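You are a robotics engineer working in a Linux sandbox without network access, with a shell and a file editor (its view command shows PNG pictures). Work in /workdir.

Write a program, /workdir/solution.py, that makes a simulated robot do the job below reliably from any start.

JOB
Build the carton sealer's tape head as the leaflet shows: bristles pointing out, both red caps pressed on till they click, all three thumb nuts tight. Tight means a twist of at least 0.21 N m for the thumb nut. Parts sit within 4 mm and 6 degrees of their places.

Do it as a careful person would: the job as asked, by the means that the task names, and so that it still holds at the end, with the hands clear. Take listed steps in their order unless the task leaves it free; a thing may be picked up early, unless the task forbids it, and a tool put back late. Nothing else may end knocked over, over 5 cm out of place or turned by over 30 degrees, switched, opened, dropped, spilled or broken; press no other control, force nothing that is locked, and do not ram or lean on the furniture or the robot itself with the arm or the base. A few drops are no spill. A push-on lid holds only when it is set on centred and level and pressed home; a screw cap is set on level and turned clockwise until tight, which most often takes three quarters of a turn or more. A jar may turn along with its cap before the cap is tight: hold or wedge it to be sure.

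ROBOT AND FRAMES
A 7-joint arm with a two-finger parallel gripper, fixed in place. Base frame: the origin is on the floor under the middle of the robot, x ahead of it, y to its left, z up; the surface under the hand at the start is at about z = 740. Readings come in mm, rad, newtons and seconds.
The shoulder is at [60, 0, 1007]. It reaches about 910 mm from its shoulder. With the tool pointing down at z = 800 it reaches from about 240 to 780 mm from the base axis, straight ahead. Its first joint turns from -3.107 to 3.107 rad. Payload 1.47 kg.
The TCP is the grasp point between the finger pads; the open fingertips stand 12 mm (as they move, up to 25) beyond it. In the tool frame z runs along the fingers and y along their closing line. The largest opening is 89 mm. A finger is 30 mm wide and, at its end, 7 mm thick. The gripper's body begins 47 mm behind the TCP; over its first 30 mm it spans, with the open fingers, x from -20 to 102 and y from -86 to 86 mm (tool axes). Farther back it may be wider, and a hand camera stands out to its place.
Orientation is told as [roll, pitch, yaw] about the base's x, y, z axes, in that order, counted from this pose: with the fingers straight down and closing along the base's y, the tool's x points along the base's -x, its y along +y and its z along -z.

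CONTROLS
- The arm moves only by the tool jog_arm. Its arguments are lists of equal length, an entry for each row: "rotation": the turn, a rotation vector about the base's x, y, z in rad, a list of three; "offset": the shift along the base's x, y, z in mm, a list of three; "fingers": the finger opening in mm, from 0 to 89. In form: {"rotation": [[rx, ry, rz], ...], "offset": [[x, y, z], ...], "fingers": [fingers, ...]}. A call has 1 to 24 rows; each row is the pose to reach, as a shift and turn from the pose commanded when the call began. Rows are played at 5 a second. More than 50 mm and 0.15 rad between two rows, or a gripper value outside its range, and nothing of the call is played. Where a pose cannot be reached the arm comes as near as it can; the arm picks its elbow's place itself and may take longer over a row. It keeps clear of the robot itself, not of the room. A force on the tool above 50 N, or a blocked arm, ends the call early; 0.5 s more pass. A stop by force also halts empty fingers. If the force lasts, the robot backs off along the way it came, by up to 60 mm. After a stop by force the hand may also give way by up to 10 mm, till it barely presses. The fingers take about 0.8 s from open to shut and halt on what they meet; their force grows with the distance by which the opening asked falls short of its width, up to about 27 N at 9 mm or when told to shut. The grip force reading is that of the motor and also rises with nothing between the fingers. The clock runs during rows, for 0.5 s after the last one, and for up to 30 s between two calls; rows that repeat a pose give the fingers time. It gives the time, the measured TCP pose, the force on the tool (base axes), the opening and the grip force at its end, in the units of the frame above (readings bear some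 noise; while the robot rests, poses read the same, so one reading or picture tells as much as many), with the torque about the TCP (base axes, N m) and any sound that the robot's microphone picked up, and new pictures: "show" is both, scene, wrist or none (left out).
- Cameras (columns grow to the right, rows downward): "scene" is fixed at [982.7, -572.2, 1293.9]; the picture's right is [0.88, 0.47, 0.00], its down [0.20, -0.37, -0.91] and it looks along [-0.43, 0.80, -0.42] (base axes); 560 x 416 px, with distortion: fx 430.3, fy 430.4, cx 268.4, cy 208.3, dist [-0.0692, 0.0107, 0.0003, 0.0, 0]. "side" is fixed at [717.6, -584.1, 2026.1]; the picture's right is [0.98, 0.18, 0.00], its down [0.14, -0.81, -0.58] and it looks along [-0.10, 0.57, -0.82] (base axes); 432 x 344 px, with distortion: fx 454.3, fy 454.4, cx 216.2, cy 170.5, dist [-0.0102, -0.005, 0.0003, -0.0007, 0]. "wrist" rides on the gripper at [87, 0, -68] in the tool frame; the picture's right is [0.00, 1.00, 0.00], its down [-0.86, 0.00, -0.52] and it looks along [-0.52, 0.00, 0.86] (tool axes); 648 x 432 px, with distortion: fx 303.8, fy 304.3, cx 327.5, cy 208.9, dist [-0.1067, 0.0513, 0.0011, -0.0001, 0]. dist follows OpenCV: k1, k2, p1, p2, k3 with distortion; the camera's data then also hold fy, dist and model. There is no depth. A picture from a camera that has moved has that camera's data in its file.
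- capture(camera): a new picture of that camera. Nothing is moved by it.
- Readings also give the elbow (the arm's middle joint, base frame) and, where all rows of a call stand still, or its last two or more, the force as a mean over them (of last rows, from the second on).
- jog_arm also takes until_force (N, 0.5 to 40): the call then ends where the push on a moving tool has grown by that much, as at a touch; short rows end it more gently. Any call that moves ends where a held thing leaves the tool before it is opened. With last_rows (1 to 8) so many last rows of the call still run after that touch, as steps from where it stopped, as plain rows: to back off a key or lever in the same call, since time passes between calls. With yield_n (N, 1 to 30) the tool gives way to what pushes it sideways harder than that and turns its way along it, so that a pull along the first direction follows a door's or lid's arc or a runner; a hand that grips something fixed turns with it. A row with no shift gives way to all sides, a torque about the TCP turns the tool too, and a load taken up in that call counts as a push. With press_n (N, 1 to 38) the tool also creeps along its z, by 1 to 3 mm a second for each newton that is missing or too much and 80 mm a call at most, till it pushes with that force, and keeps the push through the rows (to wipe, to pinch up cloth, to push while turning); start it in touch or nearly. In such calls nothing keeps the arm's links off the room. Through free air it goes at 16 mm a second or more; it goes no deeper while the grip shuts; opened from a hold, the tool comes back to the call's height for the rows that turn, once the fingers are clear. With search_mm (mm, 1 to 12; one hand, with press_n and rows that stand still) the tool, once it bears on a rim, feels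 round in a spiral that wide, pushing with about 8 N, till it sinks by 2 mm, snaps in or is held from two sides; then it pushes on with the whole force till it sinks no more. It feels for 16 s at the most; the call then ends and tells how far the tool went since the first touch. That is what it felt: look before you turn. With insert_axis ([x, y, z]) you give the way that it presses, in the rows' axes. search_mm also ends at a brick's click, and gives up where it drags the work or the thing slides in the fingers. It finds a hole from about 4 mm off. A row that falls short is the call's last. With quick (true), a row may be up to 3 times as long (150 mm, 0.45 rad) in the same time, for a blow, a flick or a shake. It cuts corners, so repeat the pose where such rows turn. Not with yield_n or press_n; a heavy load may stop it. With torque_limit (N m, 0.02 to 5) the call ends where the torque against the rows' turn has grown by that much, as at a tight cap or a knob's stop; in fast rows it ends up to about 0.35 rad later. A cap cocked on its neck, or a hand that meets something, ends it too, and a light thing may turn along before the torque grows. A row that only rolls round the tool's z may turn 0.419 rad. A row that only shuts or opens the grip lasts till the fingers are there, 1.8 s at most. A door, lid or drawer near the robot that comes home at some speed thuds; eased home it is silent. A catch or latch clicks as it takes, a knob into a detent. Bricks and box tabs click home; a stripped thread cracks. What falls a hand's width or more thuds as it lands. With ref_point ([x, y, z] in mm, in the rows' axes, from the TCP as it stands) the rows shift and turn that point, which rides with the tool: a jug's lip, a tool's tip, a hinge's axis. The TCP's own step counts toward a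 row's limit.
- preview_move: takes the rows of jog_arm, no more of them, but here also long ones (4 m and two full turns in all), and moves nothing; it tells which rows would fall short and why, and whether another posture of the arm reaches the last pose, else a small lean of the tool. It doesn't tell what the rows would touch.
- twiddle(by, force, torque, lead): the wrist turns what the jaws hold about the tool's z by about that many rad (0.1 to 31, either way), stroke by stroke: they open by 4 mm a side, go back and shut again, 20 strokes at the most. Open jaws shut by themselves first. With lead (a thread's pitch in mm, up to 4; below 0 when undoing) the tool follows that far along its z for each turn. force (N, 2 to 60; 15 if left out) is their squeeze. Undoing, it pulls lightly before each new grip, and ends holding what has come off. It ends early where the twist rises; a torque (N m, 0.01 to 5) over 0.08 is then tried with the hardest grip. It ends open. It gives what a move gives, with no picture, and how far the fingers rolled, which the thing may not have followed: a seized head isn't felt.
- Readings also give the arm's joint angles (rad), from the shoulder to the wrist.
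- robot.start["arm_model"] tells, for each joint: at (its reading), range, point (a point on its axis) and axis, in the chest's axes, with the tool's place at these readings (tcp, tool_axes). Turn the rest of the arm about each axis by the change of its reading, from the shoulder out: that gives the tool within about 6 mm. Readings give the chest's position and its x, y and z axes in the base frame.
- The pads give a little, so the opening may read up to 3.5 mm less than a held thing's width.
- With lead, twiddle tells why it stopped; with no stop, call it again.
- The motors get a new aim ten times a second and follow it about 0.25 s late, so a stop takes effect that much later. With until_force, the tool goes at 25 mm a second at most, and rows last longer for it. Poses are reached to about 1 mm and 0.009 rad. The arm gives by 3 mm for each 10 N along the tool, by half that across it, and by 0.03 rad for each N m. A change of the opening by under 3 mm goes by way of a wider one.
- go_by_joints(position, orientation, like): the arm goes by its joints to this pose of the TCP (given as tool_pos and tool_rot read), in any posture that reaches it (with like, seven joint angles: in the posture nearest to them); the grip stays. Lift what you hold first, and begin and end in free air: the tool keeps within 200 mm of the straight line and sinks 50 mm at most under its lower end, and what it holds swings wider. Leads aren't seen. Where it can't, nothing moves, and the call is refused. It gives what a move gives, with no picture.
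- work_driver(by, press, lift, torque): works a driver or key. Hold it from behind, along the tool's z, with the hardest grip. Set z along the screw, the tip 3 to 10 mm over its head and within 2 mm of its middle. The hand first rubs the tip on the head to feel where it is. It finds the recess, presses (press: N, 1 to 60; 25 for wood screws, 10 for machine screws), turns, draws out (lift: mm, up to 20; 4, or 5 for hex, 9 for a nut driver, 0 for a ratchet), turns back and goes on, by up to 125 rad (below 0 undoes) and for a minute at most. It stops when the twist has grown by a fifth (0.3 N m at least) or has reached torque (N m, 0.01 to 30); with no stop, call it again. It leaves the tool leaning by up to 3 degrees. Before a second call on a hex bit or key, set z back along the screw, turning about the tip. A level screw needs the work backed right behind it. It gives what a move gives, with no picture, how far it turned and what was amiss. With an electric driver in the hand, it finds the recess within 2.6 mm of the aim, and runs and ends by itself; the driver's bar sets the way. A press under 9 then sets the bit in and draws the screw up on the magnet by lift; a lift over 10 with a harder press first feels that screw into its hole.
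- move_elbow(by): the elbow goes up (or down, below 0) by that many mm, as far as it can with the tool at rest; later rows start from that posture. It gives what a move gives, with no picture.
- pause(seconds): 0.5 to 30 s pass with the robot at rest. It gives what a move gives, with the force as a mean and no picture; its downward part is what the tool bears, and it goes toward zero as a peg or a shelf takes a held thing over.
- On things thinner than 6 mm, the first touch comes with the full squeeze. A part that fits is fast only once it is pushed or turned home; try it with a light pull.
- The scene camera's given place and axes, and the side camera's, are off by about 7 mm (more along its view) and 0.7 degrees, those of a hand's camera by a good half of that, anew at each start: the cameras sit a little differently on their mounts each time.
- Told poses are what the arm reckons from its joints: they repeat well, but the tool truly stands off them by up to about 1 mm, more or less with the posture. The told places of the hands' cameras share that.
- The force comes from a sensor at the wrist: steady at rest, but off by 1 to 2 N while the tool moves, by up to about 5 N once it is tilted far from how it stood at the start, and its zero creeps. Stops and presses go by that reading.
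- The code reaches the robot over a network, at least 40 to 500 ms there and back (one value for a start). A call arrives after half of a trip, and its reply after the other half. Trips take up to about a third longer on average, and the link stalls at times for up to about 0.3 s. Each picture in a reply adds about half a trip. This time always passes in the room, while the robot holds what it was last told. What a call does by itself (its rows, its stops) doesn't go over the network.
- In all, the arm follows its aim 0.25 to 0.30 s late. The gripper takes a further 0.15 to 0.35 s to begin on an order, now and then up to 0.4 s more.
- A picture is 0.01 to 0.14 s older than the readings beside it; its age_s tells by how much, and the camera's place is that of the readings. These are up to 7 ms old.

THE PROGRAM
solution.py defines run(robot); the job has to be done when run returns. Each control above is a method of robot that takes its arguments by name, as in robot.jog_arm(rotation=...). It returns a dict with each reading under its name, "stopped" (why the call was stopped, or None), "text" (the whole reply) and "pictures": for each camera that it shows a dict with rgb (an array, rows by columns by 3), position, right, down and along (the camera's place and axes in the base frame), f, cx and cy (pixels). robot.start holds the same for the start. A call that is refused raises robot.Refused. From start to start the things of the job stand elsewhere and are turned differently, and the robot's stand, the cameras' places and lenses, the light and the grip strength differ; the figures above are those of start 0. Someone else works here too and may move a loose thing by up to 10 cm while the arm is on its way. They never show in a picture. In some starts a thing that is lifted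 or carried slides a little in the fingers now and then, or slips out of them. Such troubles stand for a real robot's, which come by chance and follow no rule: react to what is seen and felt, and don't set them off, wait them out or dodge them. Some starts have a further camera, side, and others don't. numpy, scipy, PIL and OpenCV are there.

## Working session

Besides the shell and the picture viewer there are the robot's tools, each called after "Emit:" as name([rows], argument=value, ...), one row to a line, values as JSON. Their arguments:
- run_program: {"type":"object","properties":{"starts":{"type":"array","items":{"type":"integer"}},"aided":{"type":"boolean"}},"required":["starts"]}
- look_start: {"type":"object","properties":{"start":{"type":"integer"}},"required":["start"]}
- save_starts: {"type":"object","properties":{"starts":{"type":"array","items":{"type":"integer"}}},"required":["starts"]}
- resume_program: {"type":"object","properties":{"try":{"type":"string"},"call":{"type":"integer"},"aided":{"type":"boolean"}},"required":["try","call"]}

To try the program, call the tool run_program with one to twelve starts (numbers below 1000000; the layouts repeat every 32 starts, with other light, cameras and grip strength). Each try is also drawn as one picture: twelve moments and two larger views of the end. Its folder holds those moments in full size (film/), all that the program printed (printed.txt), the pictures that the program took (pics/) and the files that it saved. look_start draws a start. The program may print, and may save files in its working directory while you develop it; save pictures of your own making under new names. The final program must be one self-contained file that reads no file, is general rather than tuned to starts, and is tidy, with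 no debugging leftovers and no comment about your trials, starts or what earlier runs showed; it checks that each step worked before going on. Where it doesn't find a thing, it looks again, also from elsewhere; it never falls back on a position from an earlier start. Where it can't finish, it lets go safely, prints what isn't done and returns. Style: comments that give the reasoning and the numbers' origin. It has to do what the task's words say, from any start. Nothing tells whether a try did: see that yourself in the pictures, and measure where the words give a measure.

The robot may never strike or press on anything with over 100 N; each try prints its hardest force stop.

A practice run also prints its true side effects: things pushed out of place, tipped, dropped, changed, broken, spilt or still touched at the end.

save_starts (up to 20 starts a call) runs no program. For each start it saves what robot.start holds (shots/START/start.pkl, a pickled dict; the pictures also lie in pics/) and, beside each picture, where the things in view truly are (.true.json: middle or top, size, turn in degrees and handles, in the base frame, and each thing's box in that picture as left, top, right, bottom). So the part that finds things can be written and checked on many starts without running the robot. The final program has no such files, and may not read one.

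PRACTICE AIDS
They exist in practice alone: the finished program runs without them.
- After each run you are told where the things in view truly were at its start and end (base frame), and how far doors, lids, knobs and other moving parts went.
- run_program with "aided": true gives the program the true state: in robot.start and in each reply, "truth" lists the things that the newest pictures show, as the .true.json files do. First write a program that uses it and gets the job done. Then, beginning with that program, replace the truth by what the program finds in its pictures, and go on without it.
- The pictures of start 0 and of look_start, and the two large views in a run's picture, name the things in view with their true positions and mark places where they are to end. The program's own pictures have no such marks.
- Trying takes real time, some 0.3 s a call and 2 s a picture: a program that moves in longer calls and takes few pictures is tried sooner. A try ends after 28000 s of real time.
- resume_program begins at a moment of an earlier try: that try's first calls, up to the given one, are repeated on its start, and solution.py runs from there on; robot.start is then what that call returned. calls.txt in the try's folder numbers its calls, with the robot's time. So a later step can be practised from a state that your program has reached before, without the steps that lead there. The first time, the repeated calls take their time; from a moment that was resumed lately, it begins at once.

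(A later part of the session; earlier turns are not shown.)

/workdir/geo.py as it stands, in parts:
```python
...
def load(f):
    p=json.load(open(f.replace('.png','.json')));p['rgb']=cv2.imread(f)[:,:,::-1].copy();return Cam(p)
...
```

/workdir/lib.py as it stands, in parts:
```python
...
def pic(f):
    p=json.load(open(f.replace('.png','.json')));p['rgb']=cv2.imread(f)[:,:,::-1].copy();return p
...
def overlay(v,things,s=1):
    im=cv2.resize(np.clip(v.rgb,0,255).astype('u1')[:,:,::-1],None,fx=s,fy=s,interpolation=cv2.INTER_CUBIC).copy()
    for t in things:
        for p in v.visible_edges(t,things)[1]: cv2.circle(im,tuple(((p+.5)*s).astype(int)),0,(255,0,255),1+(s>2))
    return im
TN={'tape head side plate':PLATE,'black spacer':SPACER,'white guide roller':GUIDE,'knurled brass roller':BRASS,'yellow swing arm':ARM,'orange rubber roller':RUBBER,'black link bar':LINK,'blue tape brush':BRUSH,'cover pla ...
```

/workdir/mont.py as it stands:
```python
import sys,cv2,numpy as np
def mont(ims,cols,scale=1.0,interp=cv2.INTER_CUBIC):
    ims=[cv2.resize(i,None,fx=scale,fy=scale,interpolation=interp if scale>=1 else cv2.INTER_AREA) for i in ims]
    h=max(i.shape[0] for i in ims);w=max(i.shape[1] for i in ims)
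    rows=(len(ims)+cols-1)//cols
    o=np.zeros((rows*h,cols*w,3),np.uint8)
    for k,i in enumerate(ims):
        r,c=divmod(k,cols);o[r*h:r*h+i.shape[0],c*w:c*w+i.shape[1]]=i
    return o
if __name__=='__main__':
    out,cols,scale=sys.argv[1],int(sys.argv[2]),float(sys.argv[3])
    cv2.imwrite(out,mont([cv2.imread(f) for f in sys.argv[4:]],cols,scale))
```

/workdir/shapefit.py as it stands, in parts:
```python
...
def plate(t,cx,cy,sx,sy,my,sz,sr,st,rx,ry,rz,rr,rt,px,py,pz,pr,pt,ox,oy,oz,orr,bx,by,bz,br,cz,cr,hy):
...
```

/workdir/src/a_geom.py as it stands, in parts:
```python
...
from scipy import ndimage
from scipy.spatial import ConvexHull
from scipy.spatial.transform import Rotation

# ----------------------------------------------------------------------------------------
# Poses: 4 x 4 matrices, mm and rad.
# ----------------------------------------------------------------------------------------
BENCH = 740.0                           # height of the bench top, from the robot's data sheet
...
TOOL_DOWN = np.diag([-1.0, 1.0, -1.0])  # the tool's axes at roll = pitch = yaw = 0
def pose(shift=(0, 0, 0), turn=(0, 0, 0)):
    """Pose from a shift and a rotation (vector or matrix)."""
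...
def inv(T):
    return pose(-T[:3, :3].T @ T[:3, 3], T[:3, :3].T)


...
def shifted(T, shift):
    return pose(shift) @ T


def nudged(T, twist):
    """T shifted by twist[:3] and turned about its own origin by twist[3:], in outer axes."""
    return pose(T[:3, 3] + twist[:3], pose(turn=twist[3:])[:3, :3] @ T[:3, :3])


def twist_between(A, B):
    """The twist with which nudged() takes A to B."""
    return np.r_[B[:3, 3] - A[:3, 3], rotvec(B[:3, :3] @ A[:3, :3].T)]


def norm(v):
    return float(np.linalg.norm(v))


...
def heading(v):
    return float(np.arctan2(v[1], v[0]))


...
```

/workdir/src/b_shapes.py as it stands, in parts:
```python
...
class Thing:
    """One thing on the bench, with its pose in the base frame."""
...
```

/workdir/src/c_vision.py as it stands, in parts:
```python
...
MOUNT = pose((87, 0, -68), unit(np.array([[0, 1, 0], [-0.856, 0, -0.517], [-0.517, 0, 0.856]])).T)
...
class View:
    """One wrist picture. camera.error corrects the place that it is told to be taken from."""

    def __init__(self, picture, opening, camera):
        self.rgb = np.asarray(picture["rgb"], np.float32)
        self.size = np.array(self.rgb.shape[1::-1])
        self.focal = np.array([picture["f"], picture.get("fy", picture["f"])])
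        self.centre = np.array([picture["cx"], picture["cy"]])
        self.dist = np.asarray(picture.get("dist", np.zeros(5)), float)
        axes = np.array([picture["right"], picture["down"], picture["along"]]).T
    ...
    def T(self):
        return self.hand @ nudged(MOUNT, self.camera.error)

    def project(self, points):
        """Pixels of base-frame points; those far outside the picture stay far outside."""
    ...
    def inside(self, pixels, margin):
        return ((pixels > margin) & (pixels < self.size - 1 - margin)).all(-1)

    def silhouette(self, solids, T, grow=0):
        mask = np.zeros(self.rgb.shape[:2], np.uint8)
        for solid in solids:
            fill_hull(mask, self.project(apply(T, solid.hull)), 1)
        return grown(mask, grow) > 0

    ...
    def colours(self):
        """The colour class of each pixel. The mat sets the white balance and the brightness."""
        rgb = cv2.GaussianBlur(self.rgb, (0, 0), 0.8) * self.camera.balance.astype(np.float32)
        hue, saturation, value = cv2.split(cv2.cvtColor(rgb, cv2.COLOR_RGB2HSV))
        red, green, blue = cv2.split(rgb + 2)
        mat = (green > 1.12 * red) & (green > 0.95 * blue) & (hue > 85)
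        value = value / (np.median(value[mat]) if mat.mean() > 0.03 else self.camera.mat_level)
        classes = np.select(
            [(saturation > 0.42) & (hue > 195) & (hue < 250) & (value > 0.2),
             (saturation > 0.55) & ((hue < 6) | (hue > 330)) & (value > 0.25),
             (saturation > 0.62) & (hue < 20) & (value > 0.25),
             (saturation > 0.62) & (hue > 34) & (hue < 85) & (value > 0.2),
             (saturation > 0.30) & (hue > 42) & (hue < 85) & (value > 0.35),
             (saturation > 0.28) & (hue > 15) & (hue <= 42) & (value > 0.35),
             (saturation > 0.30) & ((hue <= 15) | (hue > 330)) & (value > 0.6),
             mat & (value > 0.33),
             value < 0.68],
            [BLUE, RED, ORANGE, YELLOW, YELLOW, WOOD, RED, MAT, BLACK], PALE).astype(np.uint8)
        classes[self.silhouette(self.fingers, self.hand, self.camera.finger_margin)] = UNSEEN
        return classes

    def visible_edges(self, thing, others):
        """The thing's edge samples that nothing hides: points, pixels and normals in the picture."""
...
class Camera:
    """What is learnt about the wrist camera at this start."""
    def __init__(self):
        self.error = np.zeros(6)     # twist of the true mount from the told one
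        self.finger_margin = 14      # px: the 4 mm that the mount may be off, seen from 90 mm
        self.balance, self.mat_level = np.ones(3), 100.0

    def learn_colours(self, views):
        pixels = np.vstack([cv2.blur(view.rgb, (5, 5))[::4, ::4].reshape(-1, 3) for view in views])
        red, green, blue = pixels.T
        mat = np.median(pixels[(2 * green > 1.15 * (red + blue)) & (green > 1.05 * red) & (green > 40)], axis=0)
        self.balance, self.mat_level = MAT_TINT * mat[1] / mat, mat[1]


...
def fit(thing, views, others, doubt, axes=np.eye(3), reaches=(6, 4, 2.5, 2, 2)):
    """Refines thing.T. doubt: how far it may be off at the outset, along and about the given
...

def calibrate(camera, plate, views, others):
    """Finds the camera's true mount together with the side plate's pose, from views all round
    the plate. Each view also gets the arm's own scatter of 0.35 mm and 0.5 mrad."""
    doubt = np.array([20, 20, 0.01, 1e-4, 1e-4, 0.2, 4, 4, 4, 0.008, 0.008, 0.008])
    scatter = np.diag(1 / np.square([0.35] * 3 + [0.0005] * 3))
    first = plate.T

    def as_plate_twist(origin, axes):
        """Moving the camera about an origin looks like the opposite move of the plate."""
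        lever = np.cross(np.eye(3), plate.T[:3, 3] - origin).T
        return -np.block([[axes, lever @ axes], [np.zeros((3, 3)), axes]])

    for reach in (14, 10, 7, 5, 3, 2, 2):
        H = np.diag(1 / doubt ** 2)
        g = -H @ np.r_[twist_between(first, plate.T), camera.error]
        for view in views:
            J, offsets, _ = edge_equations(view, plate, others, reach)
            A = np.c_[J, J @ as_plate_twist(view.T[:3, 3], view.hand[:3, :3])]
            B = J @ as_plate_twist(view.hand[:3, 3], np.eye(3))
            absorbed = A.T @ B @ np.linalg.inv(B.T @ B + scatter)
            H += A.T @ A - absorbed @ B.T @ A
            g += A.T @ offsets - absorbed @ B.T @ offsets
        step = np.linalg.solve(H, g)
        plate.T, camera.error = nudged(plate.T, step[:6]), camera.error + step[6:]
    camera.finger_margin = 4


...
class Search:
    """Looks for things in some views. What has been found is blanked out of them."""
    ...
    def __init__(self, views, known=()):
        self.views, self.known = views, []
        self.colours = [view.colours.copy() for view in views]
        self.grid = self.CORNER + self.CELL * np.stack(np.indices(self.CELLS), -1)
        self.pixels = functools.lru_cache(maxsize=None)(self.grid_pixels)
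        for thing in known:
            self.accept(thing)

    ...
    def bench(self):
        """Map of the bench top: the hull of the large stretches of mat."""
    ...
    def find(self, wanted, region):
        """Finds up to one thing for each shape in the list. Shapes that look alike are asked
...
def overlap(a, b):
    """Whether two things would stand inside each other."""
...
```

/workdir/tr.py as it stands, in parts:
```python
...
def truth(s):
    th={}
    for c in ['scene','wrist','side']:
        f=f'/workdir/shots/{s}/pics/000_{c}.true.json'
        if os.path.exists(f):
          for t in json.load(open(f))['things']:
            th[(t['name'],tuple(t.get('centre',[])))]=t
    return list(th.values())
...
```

```bash
cd /workdir && cat lib.py t_survey.py base0.py exp1.py tr.py
```

```text
import glob,json,pickle,sys,time,os
for _f in sorted(glob.glob('/workdir/src/[a-y]_*.py')): exec(compile(open(_f).read(),_f,'exec'))
from mont import mont
from tr import truth
np.set_printoptions(precision=2,suppress=True,linewidth=170)
def pic(f):
    p=json.load(open(f.replace('.png','.json')));p['rgb']=cv2.imread(f)[:,:,::-1].copy();return p
PAL=np.array([(128,0,128),(60,110,60),(220,220,220),(0,0,0),(0,220,255),(0,120,255),(0,0,200),(255,80,0),(90,140,180)],'u1')
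def overlay(v,things,s=1):
    im=cv2.resize(np.clip(v.rgb,0,255).astype('u1')[:,:,::-1],None,fx=s,fy=s,interpolation=cv2.INTER_CUBIC).copy()
    for t in things:
        for p in v.visible_edges(t,things)[1]: cv2.circle(im,tuple(((p+.5)*s).astype(int)),0,(255,0,255),1+(s>2))
    return im
TN={'tape head side plate':PLATE,'black spacer':SPACER,'white guide roller':GUIDE,'knurled brass roller':BRASS,'yellow swing arm':ARM,'orange rubber roller':RUBBER,'black link bar':LINK,'blue tape brush':BRUSH,'cover plate':COVER,'red retaining cap':CAP}
from lib import *
O=[]
for d in sys.argv[1:]:
    s=int(d.split('start')[1].strip('/'))%32
    cam=Camera();V=[View(pic(f),89,cam) for f in sorted(glob.glob(d+'/pics/*wrist.png'))[1:14]]
    t0=time.time();cam.learn_colours(V[:10]);S=Search(V[:10]);B=S.bench();out=[];rej=[]
    for w in [[LEAFLET],[BIN],[PLATE,COVER],[ARM,ARM],[BRUSH],[LINK],[RUBBER]*2+[CAP]*2,[BRASS]+[NUT]*3,[GUIDE]*2,[SPACER]*3]:
        out+=S.find(w,B)
        rej+=[f'{t.shape.name[:7]} {r:.2f}' for r,t in S.rated if r>.45 and not any(overlap(t,k) for k in S.known)]
    print(d,len(out),'t',round(time.time()-t0,1),'rej',rej)
    T=truth(s);txt=''
    for t in out:
        e=[norm(t.middle-k['centre']) for k in T if TN[k['name']] is t.shape]
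        txt+=f"{t.shape.name[:7]} {t.rating:.2f}"+(f" E{min(e):.0f}" if e and min(e)>4.5 else '')+'; '
    print('  ',txt)
    P=[t for t in out if t.shape is PLATE]
    if P: calibrate(cam,P[0],V,out);print('   mount',cam.error*[1,1,1,57,57,57],P[0].middle-[k for k in T if 'side' in k['name']][0]['centre'])
    O+=[overlay(V[2],out),PAL[V[2].colours],overlay(V[3],out)]
cv2.imwrite('v/a.png',mont(O[:12],3))
import numpy as np, cv2, time, pickle
from scipy.spatial.transform import Rotation as Rot
R0=np.diag([-1.,1.,-1.])
def Rz(a): return Rot.from_rotvec([0,0,a]).as_matrix()
def Ry(a): return Rot.from_rotvec([0,a,0]).as_matrix()
def Rx(a): return Rot.from_rotvec([a,0,0]).as_matrix()
class Arm:
    def __init__(s,robot):
        s.r=robot; s.f=89.; s.take(robot.start); s.log=[]
    def take(s,o):
        s.o=o; s.p=np.array(o['tool_pos']); s.R=Rot.from_euler('xyz',o['tool_rot']).as_matrix()@R0
        return o
    def go(s,p,R=None,f=None,step=40,astep=.13,**kw):
        if f is not None: s.f=f
        d=np.array(p)-s.p; w=Rot.from_matrix(R@s.R.T).as_rotvec() if R is not None else np.zeros(3)
        n=int(max(1,np.ceil(np.linalg.norm(d)/step),np.ceil(np.linalg.norm(w)/astep)))
        k=0
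        while k<n:
            m=min(24,n-k); k+=m
            t=np.arange(1,m+1)[:,None]/n
            kk=dict(kw)
            if k<n: kk.pop('show',None)
            o=s.take(s.r.jog_arm(rotation=(t*w).tolist(),offset=(t*d).tolist(),fingers=[s.f]*m,**kk))
            if o['stopped']: print('STOP',o['stopped']); break
        return o
    def cam(s,C,R):
        s.go(np.array(C)-R@np.array([87,0,-68.]),R)
        return s.snap()
    def snap(s,c='wrist'):
        o=s.r.capture(camera=c)
        return o
class Kin:
    def __init__(s,st):
        m=st['arm_model']; c=np.array(st['chest position'])
        s.at=np.array(m['at']); s.rng=np.array(m['range']); s.pt=np.array(m['point'])+c
        s.ax=np.array(m['axis']); s.ax/=np.linalg.norm(s.ax,axis=1)[:,None]
        s.tcp=np.array(m['tcp'])+c; s.R=Rot.from_matrix(np.array(m['tool_axes']).T).as_matrix()
    def fk(s,q):
        R=np.eye(3);t=np.zeros(3);P=[];A=[]
        Rs=Rot.from_rotvec(s.ax*(q-s.at)[:,None]).as_matrix()
        for i in range(7):
            P.append(R@s.pt[i]+t);A.append(R@s.ax[i])
            t=t+R@(s.pt[i]-Rs[i]@s.pt[i]);R=R@Rs[i]
        return R@s.tcp+t,R@s.R,np.array(P),np.array(A)
    def ik(s,p,R,q):
        q=np.array(q,float)
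        for _ in range(60):
            x,Rc,P,A=s.fk(q)
            e=np.r_[(p-x)/300,Rot.from_matrix(R@Rc.T).as_rotvec()]
            if abs(e).max()<1e-5: break
            J=np.r_[np.cross(A,x-P).T/300,A.T];J[:,2]=0
            d=J.T@np.linalg.solve(J@J.T+1e-4*np.eye(6),e)
            q+=d*min(1,.4/abs(d).max())
        return q
import pickle
SH=np.array([60.,0,0])
def polar(T):
    d=T[:3,3]-SH;az=heading(d);R=pose(turn=-az*Z)[:3,:3]@T[:3,:3];z=-R[:,2]
    t=unit(np.cross(Z,z))*np.arccos(np.clip(z[2],-1,1));x=pose(turn=-t)[:3,:3]@R[:,0]
    return np.array([az,np.hypot(*d[:2]),d[2],t[0],t[1],heading(x)])
def unpolar(c):
    return pose(SH,c[0]*Z)@pose([c[1],0,c[2]],[c[3],c[4],0])@pose(turn=(c[5]+np.pi)*Z)@pose(turn=TOOL_DOWN)
class Arm:
    def __init__(s,robot):
        s.r=robot;s.f=89.;s.log=[];s.take(robot.start)
    def take(s,o):
        s.o=o;s.T=pose(o['tool_pos'],Rotation.from_euler('xyz',o['tool_rot']).as_matrix()@TOOL_DOWN)
        s.log.append({k:v for k,v in o.items() if k not in('pictures','truth','text')});s.log[-1]['cam']={k:v for k,v in o['pictures'].get('wrist',{}).items() if k!='rgb'}
        return o
    def play(s,Ts,**kw):
        for i in range(0,len(Ts),24):
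            w=np.array([twist_between(s.T,T) for T in Ts[i:i+24]]);k=kw if i+24>=len(Ts) else {}
            o=s.take(s.r.jog_arm(offset=w[:,:3].tolist(),rotation=w[:,3:].tolist(),fingers=[s.f]*len(w),**k))
            if o['stopped']: print('STOP',o['stopped'])
        return o
    def go(s,T,**kw):
        a,b=polar(s.T),polar(T);F=[unpolar(a+(b-a)*t) for t in np.linspace(0,1,21)];w=np.array([twist_between(p,q) for p,q in zip(F,F[1:])])*20
        n=int(max(1,np.ceil(np.linalg.norm(w[:,:3],axis=1).max()/45),np.ceil(np.linalg.norm(w[:,3:],axis=1).max()/.135)))
        o=s.play([unpolar(a+(b-a)*t) for t in np.linspace(0,1,n+1)[1:]],**kw)
        s.log[-1]['want']=T
        return o
def run(robot):
    a=Arm(robot)
    MOUNT=pose([87,0,-68],np.array([[0,1,0],[-.8560,0,-.5170],[-.5170,0,.8560]]).T)
    for az in (-55,-20,15,50,85): a.go(unpolar([np.radians(az),570,1065,0,-.63,0]),show='wrist')
    for az in (88,52,15,-22,-58): a.go(unpolar([np.radians(az),415,1050,0,-.3,0]),show='wrist')
    p=[t for t in robot.start['truth'] if 'side plate' in t['name']][0]['centre'];d=np.array(p)-SH
    for psi in (0,2.2,-2.2):
        a.go(unpolar([heading(d),np.hypot(*d[:2]),890,0,0,psi])@pose([10,0,0]),show='wrist')
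    for ax in (X,Y):
        for k in (.3,.3,.3,-.3,-.3,-.3): a.go(shifted(a.T,k*ax))
    pickle.dump(a.log,open('log.pkl','wb'))
import pickle,json,os
def truth(s):
    th={}
    for c in ['scene','wrist','side']:
        f=f'/workdir/shots/{s}/pics/000_{c}.true.json'
        if os.path.exists(f):
          for t in json.load(open(f))['things']:
            th[(t['name'],tuple(t.get('centre',[])))]=t
    return list(th.values())
def start(s): return pickle.load(open(f'/workdir/shots/{s}/start.pkl','rb'))
```

```bash
cd /workdir && export OMP_NUM_THREADS=1 OPENBLAS_NUM_THREADS=1 && cat > t_cal.py <<'E'
from lib import *
O=[]
for d in sys.argv[1:]:
    s=int(d.split('start')[1].strip('/'))%32
    cam=Camera();F=sorted(glob.glob(d+'/pics/*wrist.png'));V=[View(pic(f),89,cam) for f in F[1:14]]
    L=pickle.load(open(d+'/log.pkl','rb'))
    cam.learn_colours(V[:10]);S=Search(V[:10]);B=S.bench()
    out=S.find([PLATE],B);P=out[0]
    tr=[k for k in truth(s) if 'side' in k['name']][0]
    print(tr,P.middle,np.degrees(heading(P.T[:,0])))
    LL=[l for l in L if l['cam']]
    for l,v in zip(LL[1:],V):
        T=pose(l['tool_pos'],Rotation.from_euler('xyz',l['tool_rot']).as_matrix()@TOOL_DOWN)
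        print(twist_between(pose(),inv(T)@v.hand)*[1,1,1,1000,1000,1000],l['cam'].get('age_s'))
    O+=[overlay(v,out) for v in V[10:13]]
    calibrate(cam,P,V,out);print('   mount',cam.error*[1,1,1,57,57,57],P.middle-tr['centre'])
    O+=[overlay(v,out) for v in V[10:13]]
cv2.imwrite('v/a.png',mont(O[:12],3))
E
python3 t_cal.py runs/007_start8
```

```text
{'name': 'tape head side plate', 'centre': [521.0, -150.0, 784.0], 'size': [250.0, 123.0, 89.0], 'yaw': -97.0, 'tilt': 0, 'foot_top_z': [740.0, 829.0], 'box': [202, 123, 257, 184]} [ 521.81 -139.47  781.39] -97.7009688124249
[-0.15 -0.58  0.53 -1.5   0.54 -0.95] 0.104
[ 0.22 -0.32  0.66 -0.06  0.13 -0.93] 0.089
[ 0.2   0.22  0.51  1.03 -0.34 -1.89] 0.095
[-0.22  0.27  0.62  0.47 -0.99 -0.4 ] 0.113
[-0.51  0.95 -0.    0.16 -0.31 -0.73] 0.108
[-0.33  0.97  0.11  0.41  0.02 -1.57] 0.104
[ 0.2   0.72  0.33 -0.23 -1.12  0.16] 0.111
[ 0.27  0.24  0.14  0.67 -2.07 -1.86] 0.091
[ 0.33 -0.51  0.72 -0.82 -1.75 -1.44] 0.102
[-0.1  -0.78  0.17  0.84  0.25 -1.37] 0.092
[ 0.49 -0.13  0.25  0.15 -0.26 -0.48] 0.107
[-0.75  0.83  0.25  0.42 -1.4  -0.53] 0.091
[-1.25 -0.26  0.11  0.29  1.28 -2.22] 0.096
   mount [ 0.25 -2.   -1.27 -0.37  0.09 -0.53] [-0.18  8.41 -2.61]
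```

View /workdir/v/a.png

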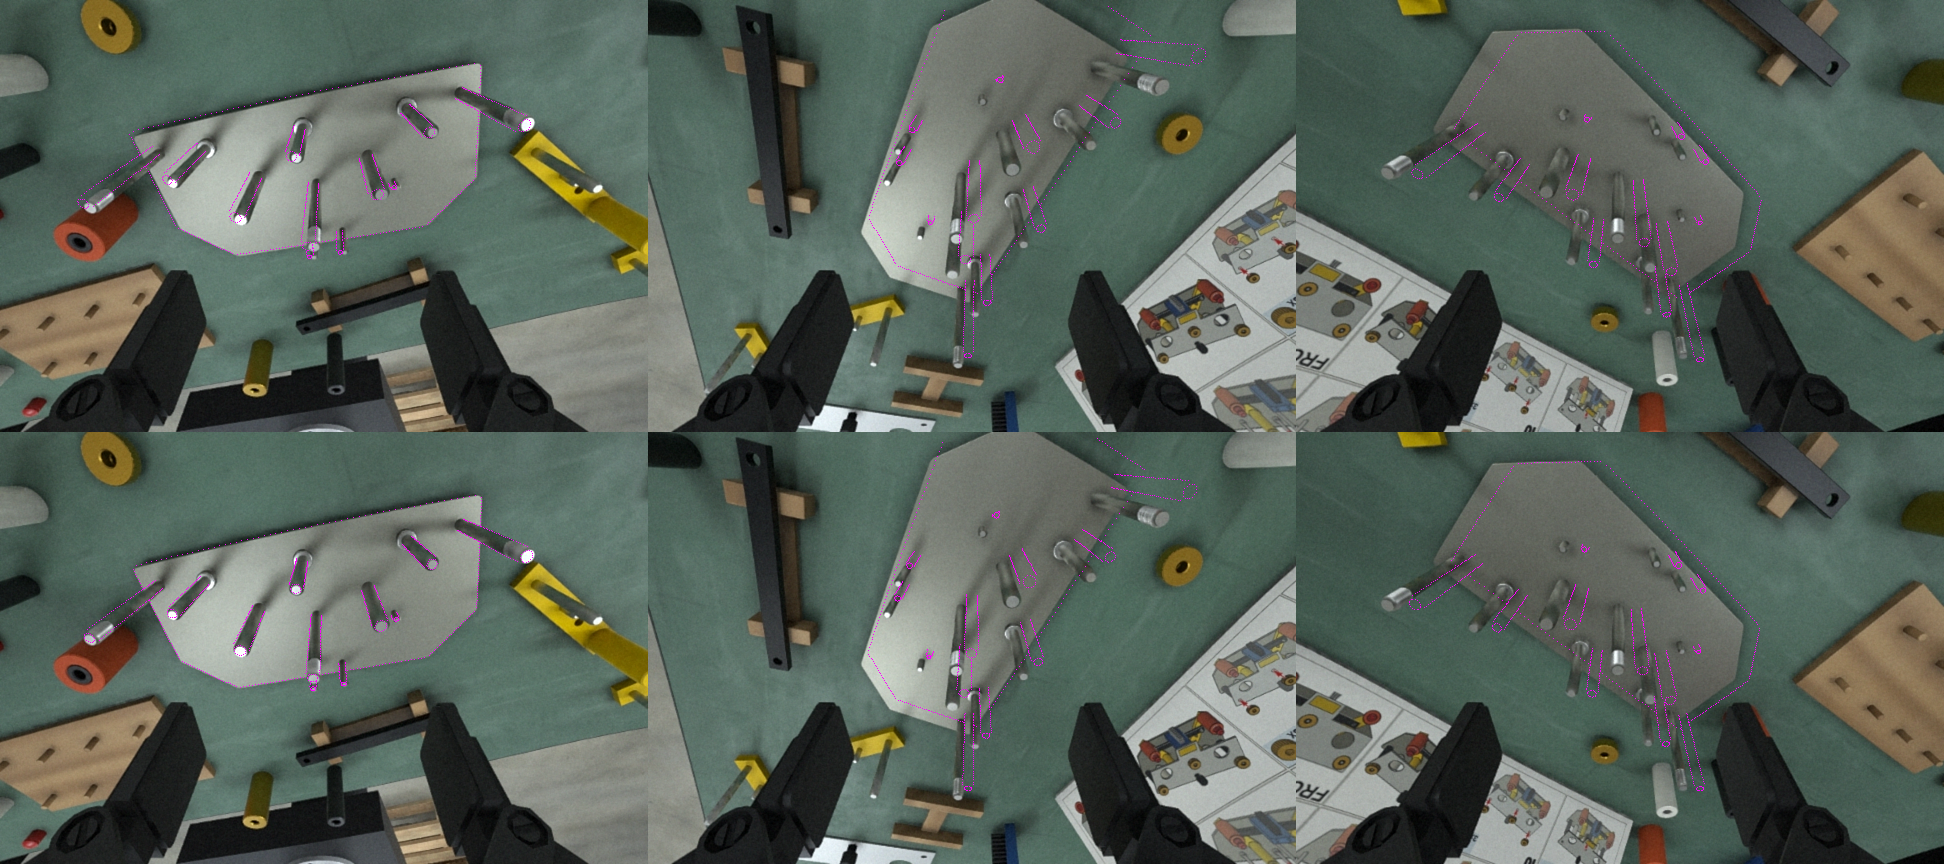

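```bash
cd /workdir && export OMP_NUM_THREADS=1 OPENBLAS_NUM_THREADS=1 && python3 - <<'E'
s=open('src/c_vision.py').read()
a=s.index('def calibrate(');b=s.index('# ----------------------------------------------------------------------------------------\n# Rough poses')
new='''def slide(thing, view, others, span, axes=(X, Y)):
    """Shifts the thing by up to span along two axes to where its edges meet the most contrast.
    That brings it within the few pixels from which fit() finds its way."""
    points, _, normals = view.visible_edges(thing, others)
    if len(points) < 4:
        return
    step = 2.5 * norm(thing.middle - view.T[:3, 3]) / view.focal[0]  # 2.5 px
    steps = step * np.arange(-int(span / step), int(span / step) + 1)
    shifts = (steps[:, None, None] * axes[0] + steps[None, :, None] * axes[1]).reshape(-1, 3)
    every = 1 + len(points) // 300
    pixels, normals = view.project(points[::every] + shifts[:, None]).astype(np.float32), normals[::every]
    smooth = cv2.GaussianBlur(view.rgb, (0, 0), 1.0)
    ahead, behind = (cv2.remap(smooth, pixels + np.float32(k * normals), None, cv2.INTER_LINEAR,
                               borderMode=cv2.BORDER_REPLICATE) for k in (1.5, -1.5))
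    contrast = np.sqrt(np.minimum(np.linalg.norm(ahead - behind, axis=2), 40)).mean(1)
    thing.T = shifted(thing.T, shifts[contrast.argmax()])


def calibrate(camera, plate, views):
    """Finds the camera's true mount from close views all round the side plate: with the right
    mount they all show the plate in the same place, flat on the bench. Returns the largest
    disagreement that is left, in mm."""
    sightings = []
    for view in views:
        seen = Thing(PLATE, plate.T)
        slide(seen, view, [], 26)  # twice the mount's error, at three times its stated size
        fit(seen, [view], [], (10, 10, 6, 0.015, 0.015, 0.05), reaches=(12, 10, 8, 6, 4, 3, 2, 2, 2))
        sightings.append(inv(view.T) @ seen.T)
    level = pose((*plate.T[:2, 3], BENCH), heading(plate.T[:, 0]) * Z)
    scatter = np.array([0.4] * 3 + [0.0015] * 3)  # of the arm's told poses
    stated = np.array([4.0] * 3 + [0.007] * 3)    # the mount's error by the data sheet

    def misfits(x):
        plate.T, camera.error = nudged(level, np.r_[x[:2], 0, 0, 0, x[2]]), x[3:]
        return np.array([twist_between(plate.T, view.T @ seen) for view, seen in zip(views, sightings)])

    best = least_squares(lambda x: np.r_[(misfits(x) / scatter).ravel(), x[3:] / stated], np.zeros(9), x_scale="jac")
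    camera.finger_margin = 4
    return np.linalg.norm(misfits(best.x)[:, :3], axis=1).max()


'''
s=s[:a]+new+s[b:]
open('src/c_vision.py','w').write(s)
s=open('src/a_geom.py').read()
s=s.replace('from scipy.spatial import ConvexHull','from scipy.optimize import least_squares\nfrom scipy.spatial import ConvexHull')
open('src/a_geom.py','w').write(s)
E
cat > t_cal.py <<'E'
from lib import *
O=[]
for d in sys.argv[1:]:
    s=int(d.split('start')[1].strip('/'))%32
    cam=Camera();F=sorted(glob.glob(d+'/pics/*wrist.png'));V=[View(pic(f),89,cam) for f in F[1:14]]
    cam.learn_colours(V[:10]);S=Search(V[:10]);B=S.bench()
    out=S.find([PLATE,COVER,LEAFLET],B);P=[t for t in out if t.shape is PLATE][0]
    tr=[k for k in truth(s) if 'side' in k['name']][0]
    e0=P.middle-tr['centre']
    r=calibrate(cam,P,V[10:]);print(d,e0,'   mount',cam.error*[1,1,1,57,57,57],P.middle-tr['centre'],round(r,2))
    for v in V[10:]+[v for v in V[:10] if v.inside(v.project(P.middle),70)]:
        t=Thing(PLATE,P.T);sc=fit(t,[v],[],(10,10,6,.015,.015,.05));print('     ',round(sc,2),twist_between(P.T,t.T)*[1,1,1,1e3,1e3,1e3])
    O+=[overlay(v,out) for v in V[10:13]]
cv2.imwrite('v/a.png',mont(O[:12],3))
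E
python3 t_cal.py runs/007_start{8,0,1,4,5,13,16,17}
```

```text
runs/007_start8 [ 0.81 10.53 -2.61]    mount [ 3.89  4.89 -3.31 -0.55  0.06 -0.08] [ 0.61  0.44 -0.18] 0.24
      0.94 [-0.07  0.19 -0.11 -0.33  0.83  0.23]
      0.94 [ 0.19 -0.04 -0.06 -1.52  1.16 -0.36]
      0.9 [-0.11 -0.16  0.14 -0.66  1.7   0.08]
      0.97 [ 0.7   2.76 -0.09  5.38 -0.89  1.88]
      0.98 [-1.62 -0.35  0.06 -0.04  0.19 -0.38]
      0.93 [-0.75 -0.02  0.6   0.67  1.75 -5.55]
      0.87 [ 2.2  -0.69 -0.08  2.11 -3.75 -0.57]
runs/007_start0 [-2.98  0.76  4.21]    mount [-1.75  1.17  4.27 -0.02  0.26 -0.02] [-0.8  -0.14 -0.18] 0.18
      0.95 [-0.04  0.1   0.16 -1.08  0.76 -0.15]
      0.96 [ 0.11 -0.01 -0.07 -0.97  1.05 -0.53]
      0.94 [-0.06 -0.09 -0.04 -0.22  0.82  0.76]
      0.95 [-0.54 -1.34 -1.37 -5.06 -1.22 -0.77]
      0.98 [ 1.35  0.43  0.46 -5.69 -2.6  -1.44]
      0.92 [-0.81  0.3  -0.85 -2.62  0.36 -0.18]
runs/007_start1 [ 2.06  0.9  -0.62]    mount [ 0.59  1.24  2.79  0.19 -0.39 -0.04] [ 0.49 -0.37 -0.19] 0.27
      0.93 [ 0.1   0.13 -0.09 -1.14 -3.42  0.41]
      0.91 [ 0.07 -0.17  0.2  -2.09 -2.53 -0.73]
      0.91 [-0.17  0.04 -0.07 -1.52 -1.52  0.28]
      0.91 [ 0.1  -0.5  -1.44 -3.17 -3.69  1.43]
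      0.95 [ 1.6   0.81  0.86 -2.57 -7.16  0.29]
      0.87 [ 0.2  -0.2  -1.13 -1.49 -4.04 -0.11]
runs/007_start4 [-1.25  2.15 -3.91]    mount [ 5.18  0.93 -3.28 -0.03 -0.26 -0.02] [-0.02  0.37 -0.18] 0.33
      0.96 [ 0.15  0.21 -0.11  0.73  0.26  0.09]
      0.95 [ 0.12 -0.28  0.11  1.66  1.14 -0.9 ]
      0.91 [-0.27  0.07 -0.02  1.54 -0.14  0.8 ]
      0.95 [ 0.34  0.45 -0.5   2.67  1.51  1.46]
      0.97 [-0.16 -0.23 -0.64  2.13  1.9   0.51]
      0.9 [0.62 0.21 0.01 1.29 0.58 1.19]
      0.89 [ 1.68  0.69  0.12  4.4  -3.28  0.19]
runs/007_start5 [ 2.03  1.2  -6.45]    mount [ 1.68  0.47 -3.73 -0.08 -0.3   0.01] [-0.49  0.04 -0.18] 0.29
      0.97 [ 0.05  0.11 -0.23 -0.3  -1.07 -0.37]
      0.93 [ 0.08 -0.1   0.27 -1.13 -1.56  0.7 ]
      0.94 [-0.13 -0.   -0.06 -1.59 -0.25 -0.36]
      0.96 [ 1.04  0.91 -0.16  0.16 -1.93  0.75]
      0.98 [-0.62  0.44  0.31  0.56  0.63  0.72]
      0.98 [-0.25 -0.52  0.48  0.21 -0.87 -0.01]
runs/007_start13 [-2.33  6.54  2.19]    mount [-4.62  3.42  3.34 -0.36  0.02 -0.03] [-0.43  0.71 -0.18] 0.39
      0.91 [-0.12  0.23  0.3   1.55  2.35  0.23]
      0.91 [ 0.25  0.01 -0.24  1.14  1.4  -0.36]
      0.81 [-0.12 -0.23 -0.02  0.8   1.69  0.1 ]
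      0.76 [ 0.17 -0.53  0.37  3.7   1.69 -3.48]
      0.96 [ 0.64  0.33  0.19 -1.16 -1.44  1.62]
      0.72 [-0.14 -0.68 -0.71  0.52  0.55 -4.17]
runs/007_start16 [-7.86 -1.24  1.48]    mount [ 8.07  1.51  0.73 -0.19  0.07 -0.04] [ 0.05 -0.38 -0.18] 0.19
      0.94 [ 0.08  0.1  -0.01 -0.67  2.43 -0.19]
      0.94 [ 0.07 -0.17 -0.01 -0.04  2.15 -0.74]
      0.93 [-0.15  0.08  0.03 -0.3   1.54  0.81]
      0.92 [ 1.01  0.87  0.12 -1.29 -2.01  0.35]
      0.96 [0.76 0.73 0.29 0.06 1.31 0.84]
      0.97 [ 0.41  1.1  -0.16  0.55  0.92  0.47]
runs/007_start17 [-7.15  0.8  -9.18]    mount [ 12.97   0.44 -11.56  -0.07  -0.19   0.01] [-0.08 -0.91 -0.18] 0.29
      0.95 [-0.12 -0.1  -0.13 -1.42  1.15  0.9 ]
      0.95 [-0.05  0.08  0.25  0.53 -0.12 -0.76]
      0.92 [ 0.17  0.01 -0.22 -2.14 -0.8  -0.09]
      0.97 [-0.74 -0.13  0.19  0.15  0.91  0.  ]
      0.94 [ 0.75 -0.25 -0.34 -0.86 -0.68  0.02]
      0.92 [ 1.32 -0.89 -0.83  0.93 -3.28 -0.5 ]
```

```bash
cd /workdir && grep -n "^def \|^class " src/c_vision.py
```

```text
11:def tip_z(opening):
18:def finger_solids(opening):
34:class View:
124:class Camera:
139:def fill_hull(image, pixels, value):
143:def grown(mask, by):
147:def may_hide(screen, thing, eye):
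161:def edge_equations(view, thing, others, reach):
174:def fit(thing, views, others, doubt, axes=np.eye(3), reaches=(6, 4, 2.5, 2, 2)):
186:def slide(thing, view, others, span, axes=(X, Y)):
204:def calibrate(camera, plate, views):
231:class Search:
365:def resting_doubt(thing):
371:def overlap(a, b):
```

View /workdir/v/a.png

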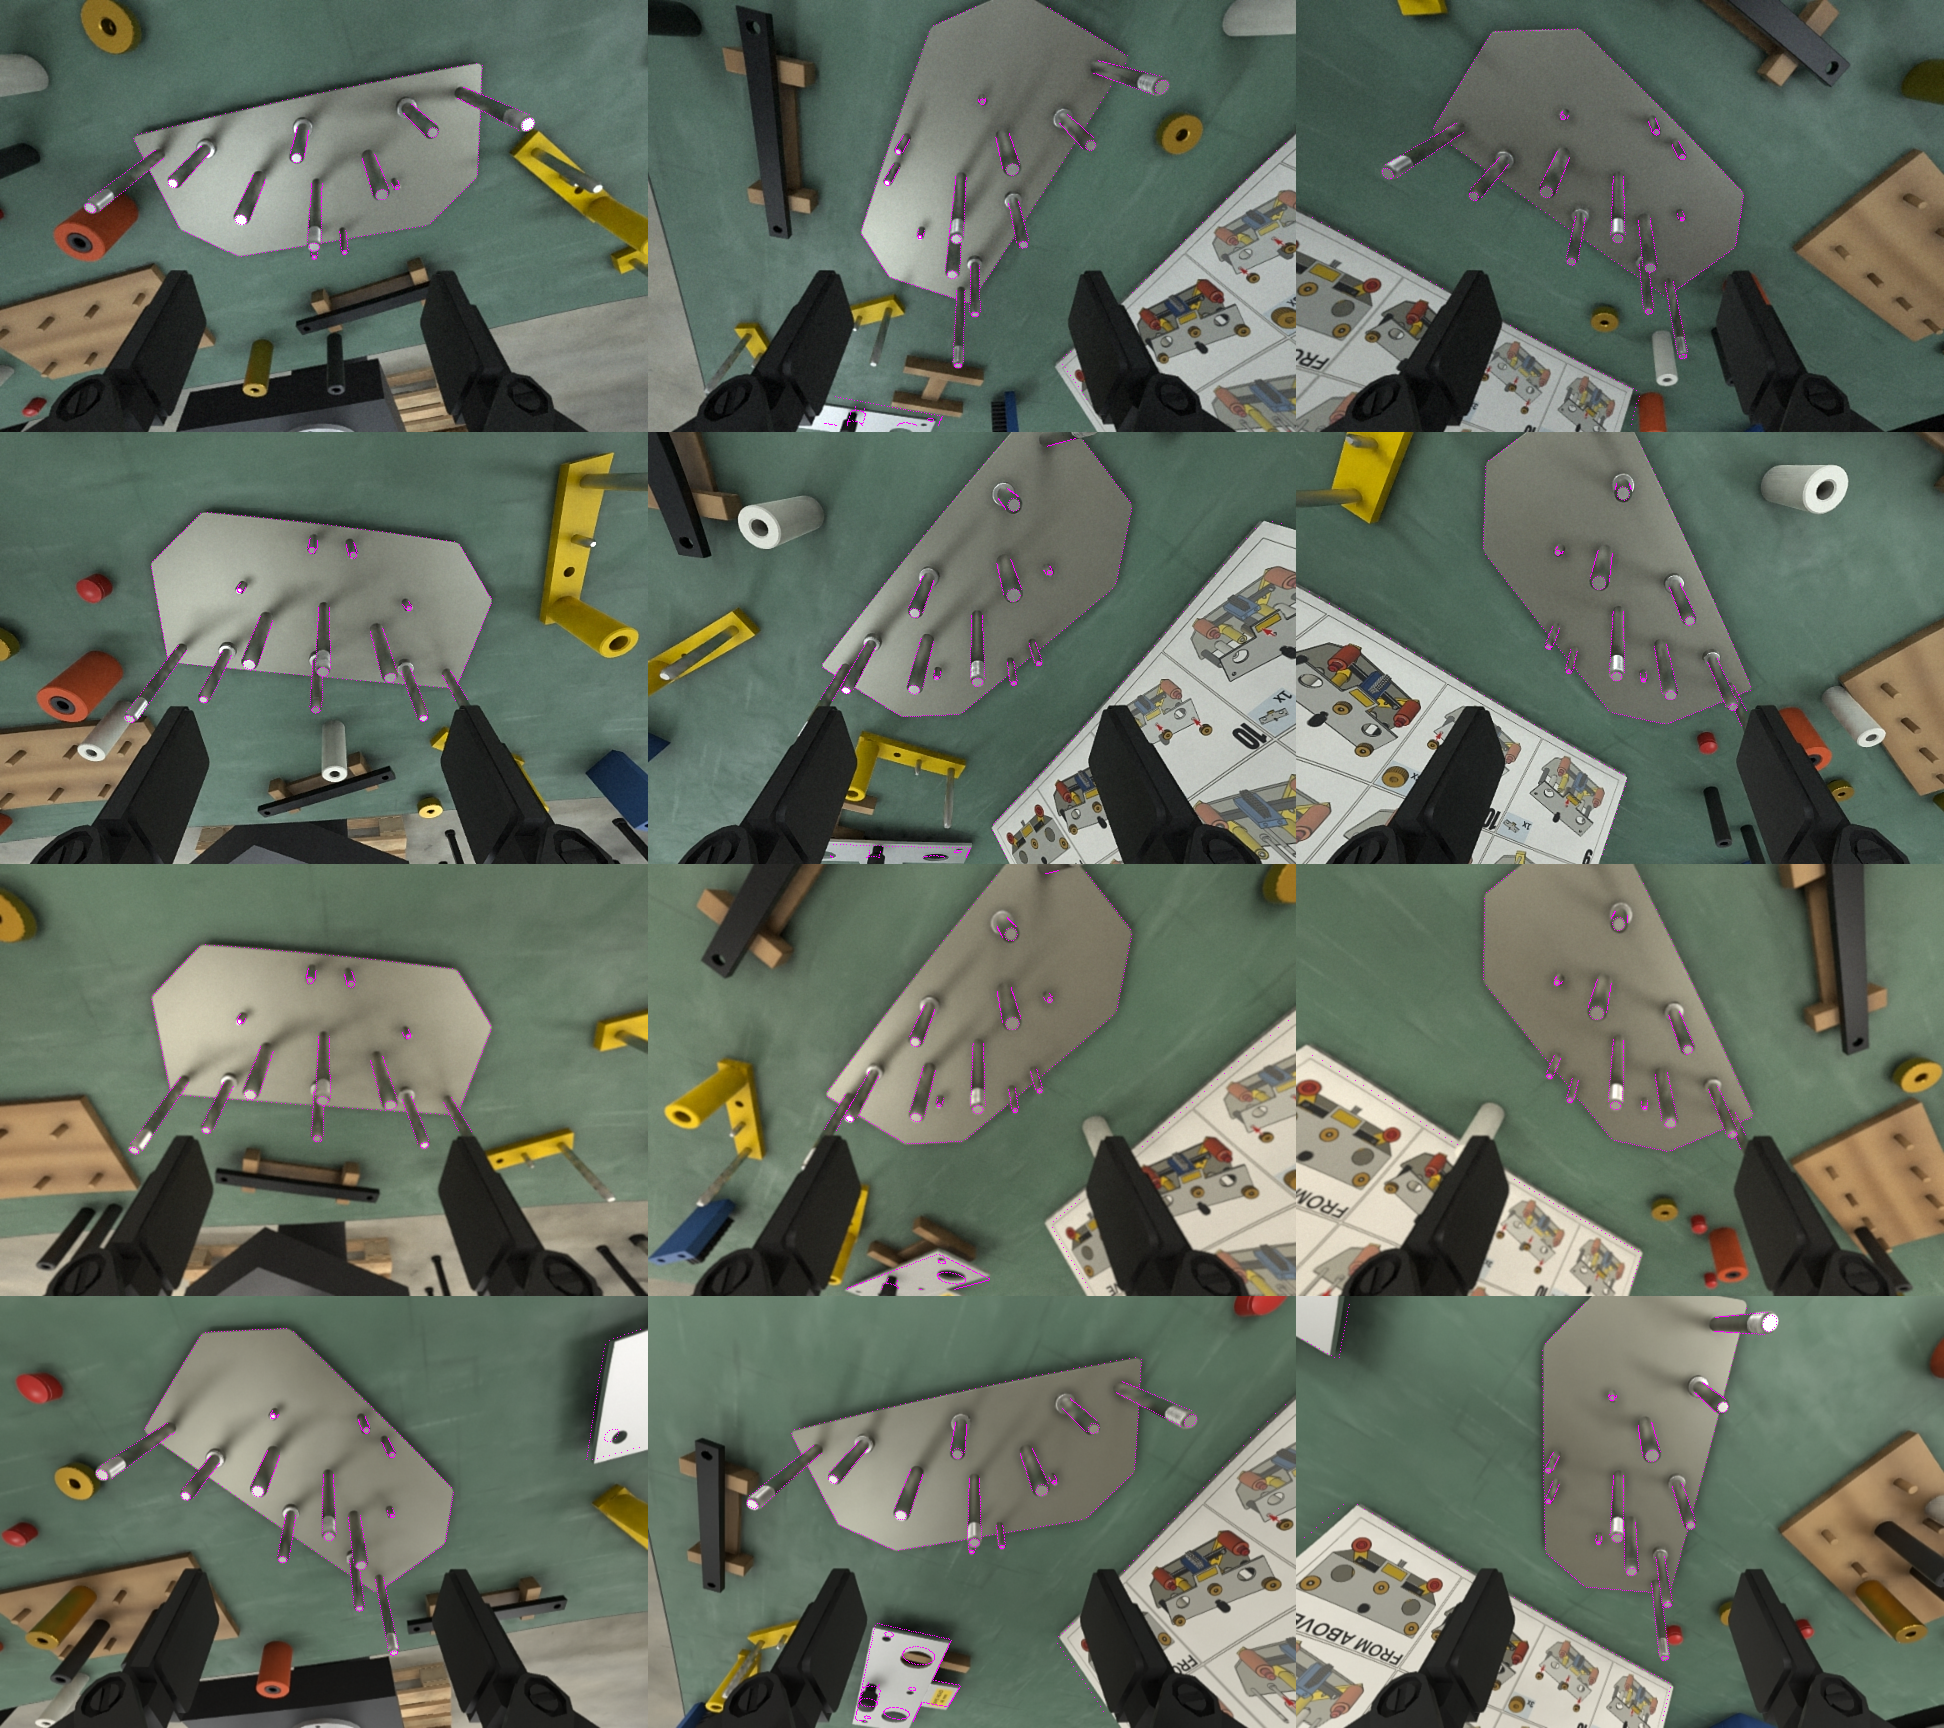

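```bash
cd /workdir && export OMP_NUM_THREADS=1 OPENBLAS_NUM_THREADS=1 && python3 - <<'E'
s=open('src/c_vision.py').read()
s=s.replace("return self.hand @ nudged(MOUNT, self.camera.error)","return self.hand @ self.camera.mount")
s=s.replace("camera.error corrects the place that it is told to be taken from.","The camera's true mount replaces the told one.")
s=s.replace("""        self.error = np.zeros(6)     # twist of the true mount from the told one
        self.finger_margin = 14      # px: the 4 mm that the mount may be off, seen from 90 mm""","""        self.mount = MOUNT
        self.finger_margin = 20  # px: 6 mm of error in the mount, seen from 90 mm""")
s=s.replace("    stated = np.array([4.0] * 3 + [0.007] * 3)    # the mount's error by the data sheet","    stated = np.array([4, 4, 10] + [0.007] * 3)   # the mount's error by the data sheet")
s=s.replace("plate.T, camera.error = nudged(level, np.r_[x[:2], 0, 0, 0, x[2]]), x[3:]","plate.T, camera.mount = nudged(level, np.r_[x[:2], 0, 0, 0, x[2]]), MOUNT @ pose(x[3:6], x[6:])")
s=s.replace("""        classes = np.select(""","""        return np.select(""")
s=s.replace("""        classes[self.silhouette(self.fingers, self.hand, self.camera.finger_margin)] = UNSEEN
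        return classes
""","""
    def colours_past_fingers(self):
        return np.where(self.silhouette(self.fingers, self.hand, self.camera.finger_margin), UNSEEN, self.colours)
""")
s=s.replace("[view.colours.copy() for view in views]","[view.colours_past_fingers() for view in views]")
open('src/c_vision.py','w').write(s)
E
cat > t_survey.py <<'E'
from lib import *
O=[]
for d in sys.argv[1:]:
    s=int(d.split('start')[1].strip('/'))%32
    cam=Camera();V=[View(pic(f),89,cam) for f in sorted(glob.glob(d+'/pics/*wrist.png'))[1:14]]
    t0=time.time();cam.learn_colours(V[:10]);S=Search(V[:10]);B=S.bench()
    out=S.find([LEAFLET],B)+S.find([PLATE,COVER],B);P=[t for t in out if t.shape is PLATE][0]
    calibrate(cam,P,V[10:]);t1=time.time()
    S=Search(V,[P]);B=S.bench();out=[P];rej=[]
    B=ndimage.binary_erosion(B,iterations=2)
    for w in [[LEAFLET],[BIN],[COVER],[ARM,ARM],[BRUSH],[LINK],[RUBBER]*2+[CAP]*2,[BRASS]+[NUT]*3,[GUIDE]*2,[SPACER]*3]:
        out+=S.find(w,B)
        rej+=[(round(r,2),t.shape.name[:7]) for r,t in S.rated if r>.45 and not any(overlap(t,k) for k in S.known)]
    print(d,len(out),'t',round(t1-t0,1),round(time.time()-t1,1),'rej',' '.join(f'{n} {r}' for r,n in sorted(rej)[::-1][:3]))
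    T=truth(s);txt=''
    for t in out:
        e=[norm(t.middle-k['centre']) for k in T if TN[k['name']] is t.shape]
        txt+=f"{t.shape.name[:7]} {t.rating:.2f}"+(f" E{min(e):.0f}" if e and min(e)>4.5 else '')+'; '
    print('  ',txt)
    O+=[overlay(V[i],out) for i in (1,2,3)]
cv2.imwrite('v/a.png',mont(O[:12],3))
E
(python3 t_survey.py runs/007_start{0,1,5,13} > /tmp/o1 &  python3 t_survey.py runs/007_start{8,16,17,4} > /tmp/o2; wait; cat /tmp/o1 /tmp/o2)
```

```text
runs/007_start0 21 t 8.7 23.0 rej tape br 0.72 tape br 0.72 tape br 0.71
   side pl 0.85; leaflet 0.79; bin 0.83; cover p 0.81; swing a 0.73; swing a 0.73; tape br 0.74 E983; link ba 0.78; red cap 0.85; orange  0.82; orange  0.78; red cap 0.73; thumb n 0.93; thumb n 0.87; thumb n 0.86; brass r 0.82; white r 0.85; white r 0.84; black s 0.87 E306; black s 0.75 E330; black s 0.67; 
runs/007_start1 21 t 11.6 21.3 rej white r 0.85 white r 0.85 white r 0.85
   side pl 0.81; leaflet 0.79; bin 0.83; cover p 0.81; swing a 0.81; swing a 0.79; tape br 0.79; link ba 0.69; orange  0.84; orange  0.75; red cap 0.72; red cap 0.72; thumb n 0.82; brass r 0.82; thumb n 0.82; thumb n 0.73; white r 0.87; white r 0.87 E449; black s 0.64; black s 0.63 E361; black s 0.63; 
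runs/007_start5 21 t 8.8 23.4 rej tape br 0.75 tape br 0.71 white r 0.65
   side pl 0.81; leaflet 0.92; bin 0.73; cover p 0.91; swing a 0.92; swing a 0.87; tape br 0.88; link ba 0.80; red cap 0.86; orange  0.83; red cap 0.80; orange  0.76; thumb n 0.90; thumb n 0.84; thumb n 0.83; brass r 0.77; white r 0.87; white r 0.85; black s 0.81; black s 0.71; black s 0.66; 
runs/007_start13 21 t 9.0 23.1 rej white r 0.92 white r 0.75 black s 0.72
   side pl 0.77; leaflet 0.87; bin 0.80; cover p 0.93; swing a 0.91; swing a 0.82; tape br 0.87; link ba 0.81; red cap 0.92; red cap 0.91; orange  0.90; orange  0.89; thumb n 0.91; brass r 0.90; thumb n 0.89; thumb n 0.77; white r 0.94 E258; white r 0.93; black s 0.80; black s 0.76; black s 0.74; 
runs/007_start8 21 t 7.7 21.9 rej tape br 0.73 tape br 0.73 white r 0.68
   side pl 0.73; leaflet 0.69; bin 0.71; cover p 0.82; swing a 0.74; swing a 0.67 E5; tape br 0.78 E902; link ba 0.67; red cap 0.70; orange  0.69; red cap 0.66; orange  0.64 E10; thumb n 0.95; brass r 0.91; thumb n 0.81; thumb n 0.67; white r 0.86 E817; white r 0.80; black s 0.73; black s 0.71; black s 0.70 E426; 
runs/007_start16 21 t 10.0 24.8 rej black s 0.77 black s 0.77 white r 0.63
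   side pl 0.76; leaflet 0.92; bin 0.80; cover p 0.92; swing a 0.93; swing a 0.89; tape br 0.81; link ba 0.77; orange  0.92; red cap 0.92; red cap 0.91; orange  0.89; thumb n 0.96; thumb n 0.96; thumb n 0.95; brass r 0.90; white r 0.96; white r 0.95; black s 0.81 E230; black s 0.79; black s 0.77; 
runs/007_start17 21 t 7.9 22.5 rej white r 0.88 white r 0.66 white r 0.62
   side pl 0.74; leaflet 0.61; bin 0.68; cover p 0.90; swing a 0.88; swing a 0.75; tape br 0.74; link ba 0.80; red cap 0.81; orange  0.78; red cap 0.78; orange  0.78; brass r 0.95; thumb n 0.93; thumb n 0.89; thumb n 0.89; white r 0.90 E694; white r 0.89; black s 0.72; black s 0.70; black s 0.67; 
runs/007_start4 21 t 9.7 23.6 rej white r 0.71 white r 0.61 white r 0.55
   side pl 0.79; leaflet 0.91; bin 0.72; cover p 0.92; swing a 0.97; swing a 0.92; tape br 0.84; link ba 0.83; red cap 0.90; orange  0.90; red cap 0.84; orange  0.80; thumb n 0.93; thumb n 0.90; thumb n 0.90; brass r 0.88; white r 0.90; white r 0.89; black s 0.83; black s 0.79; black s 0.76; 
```

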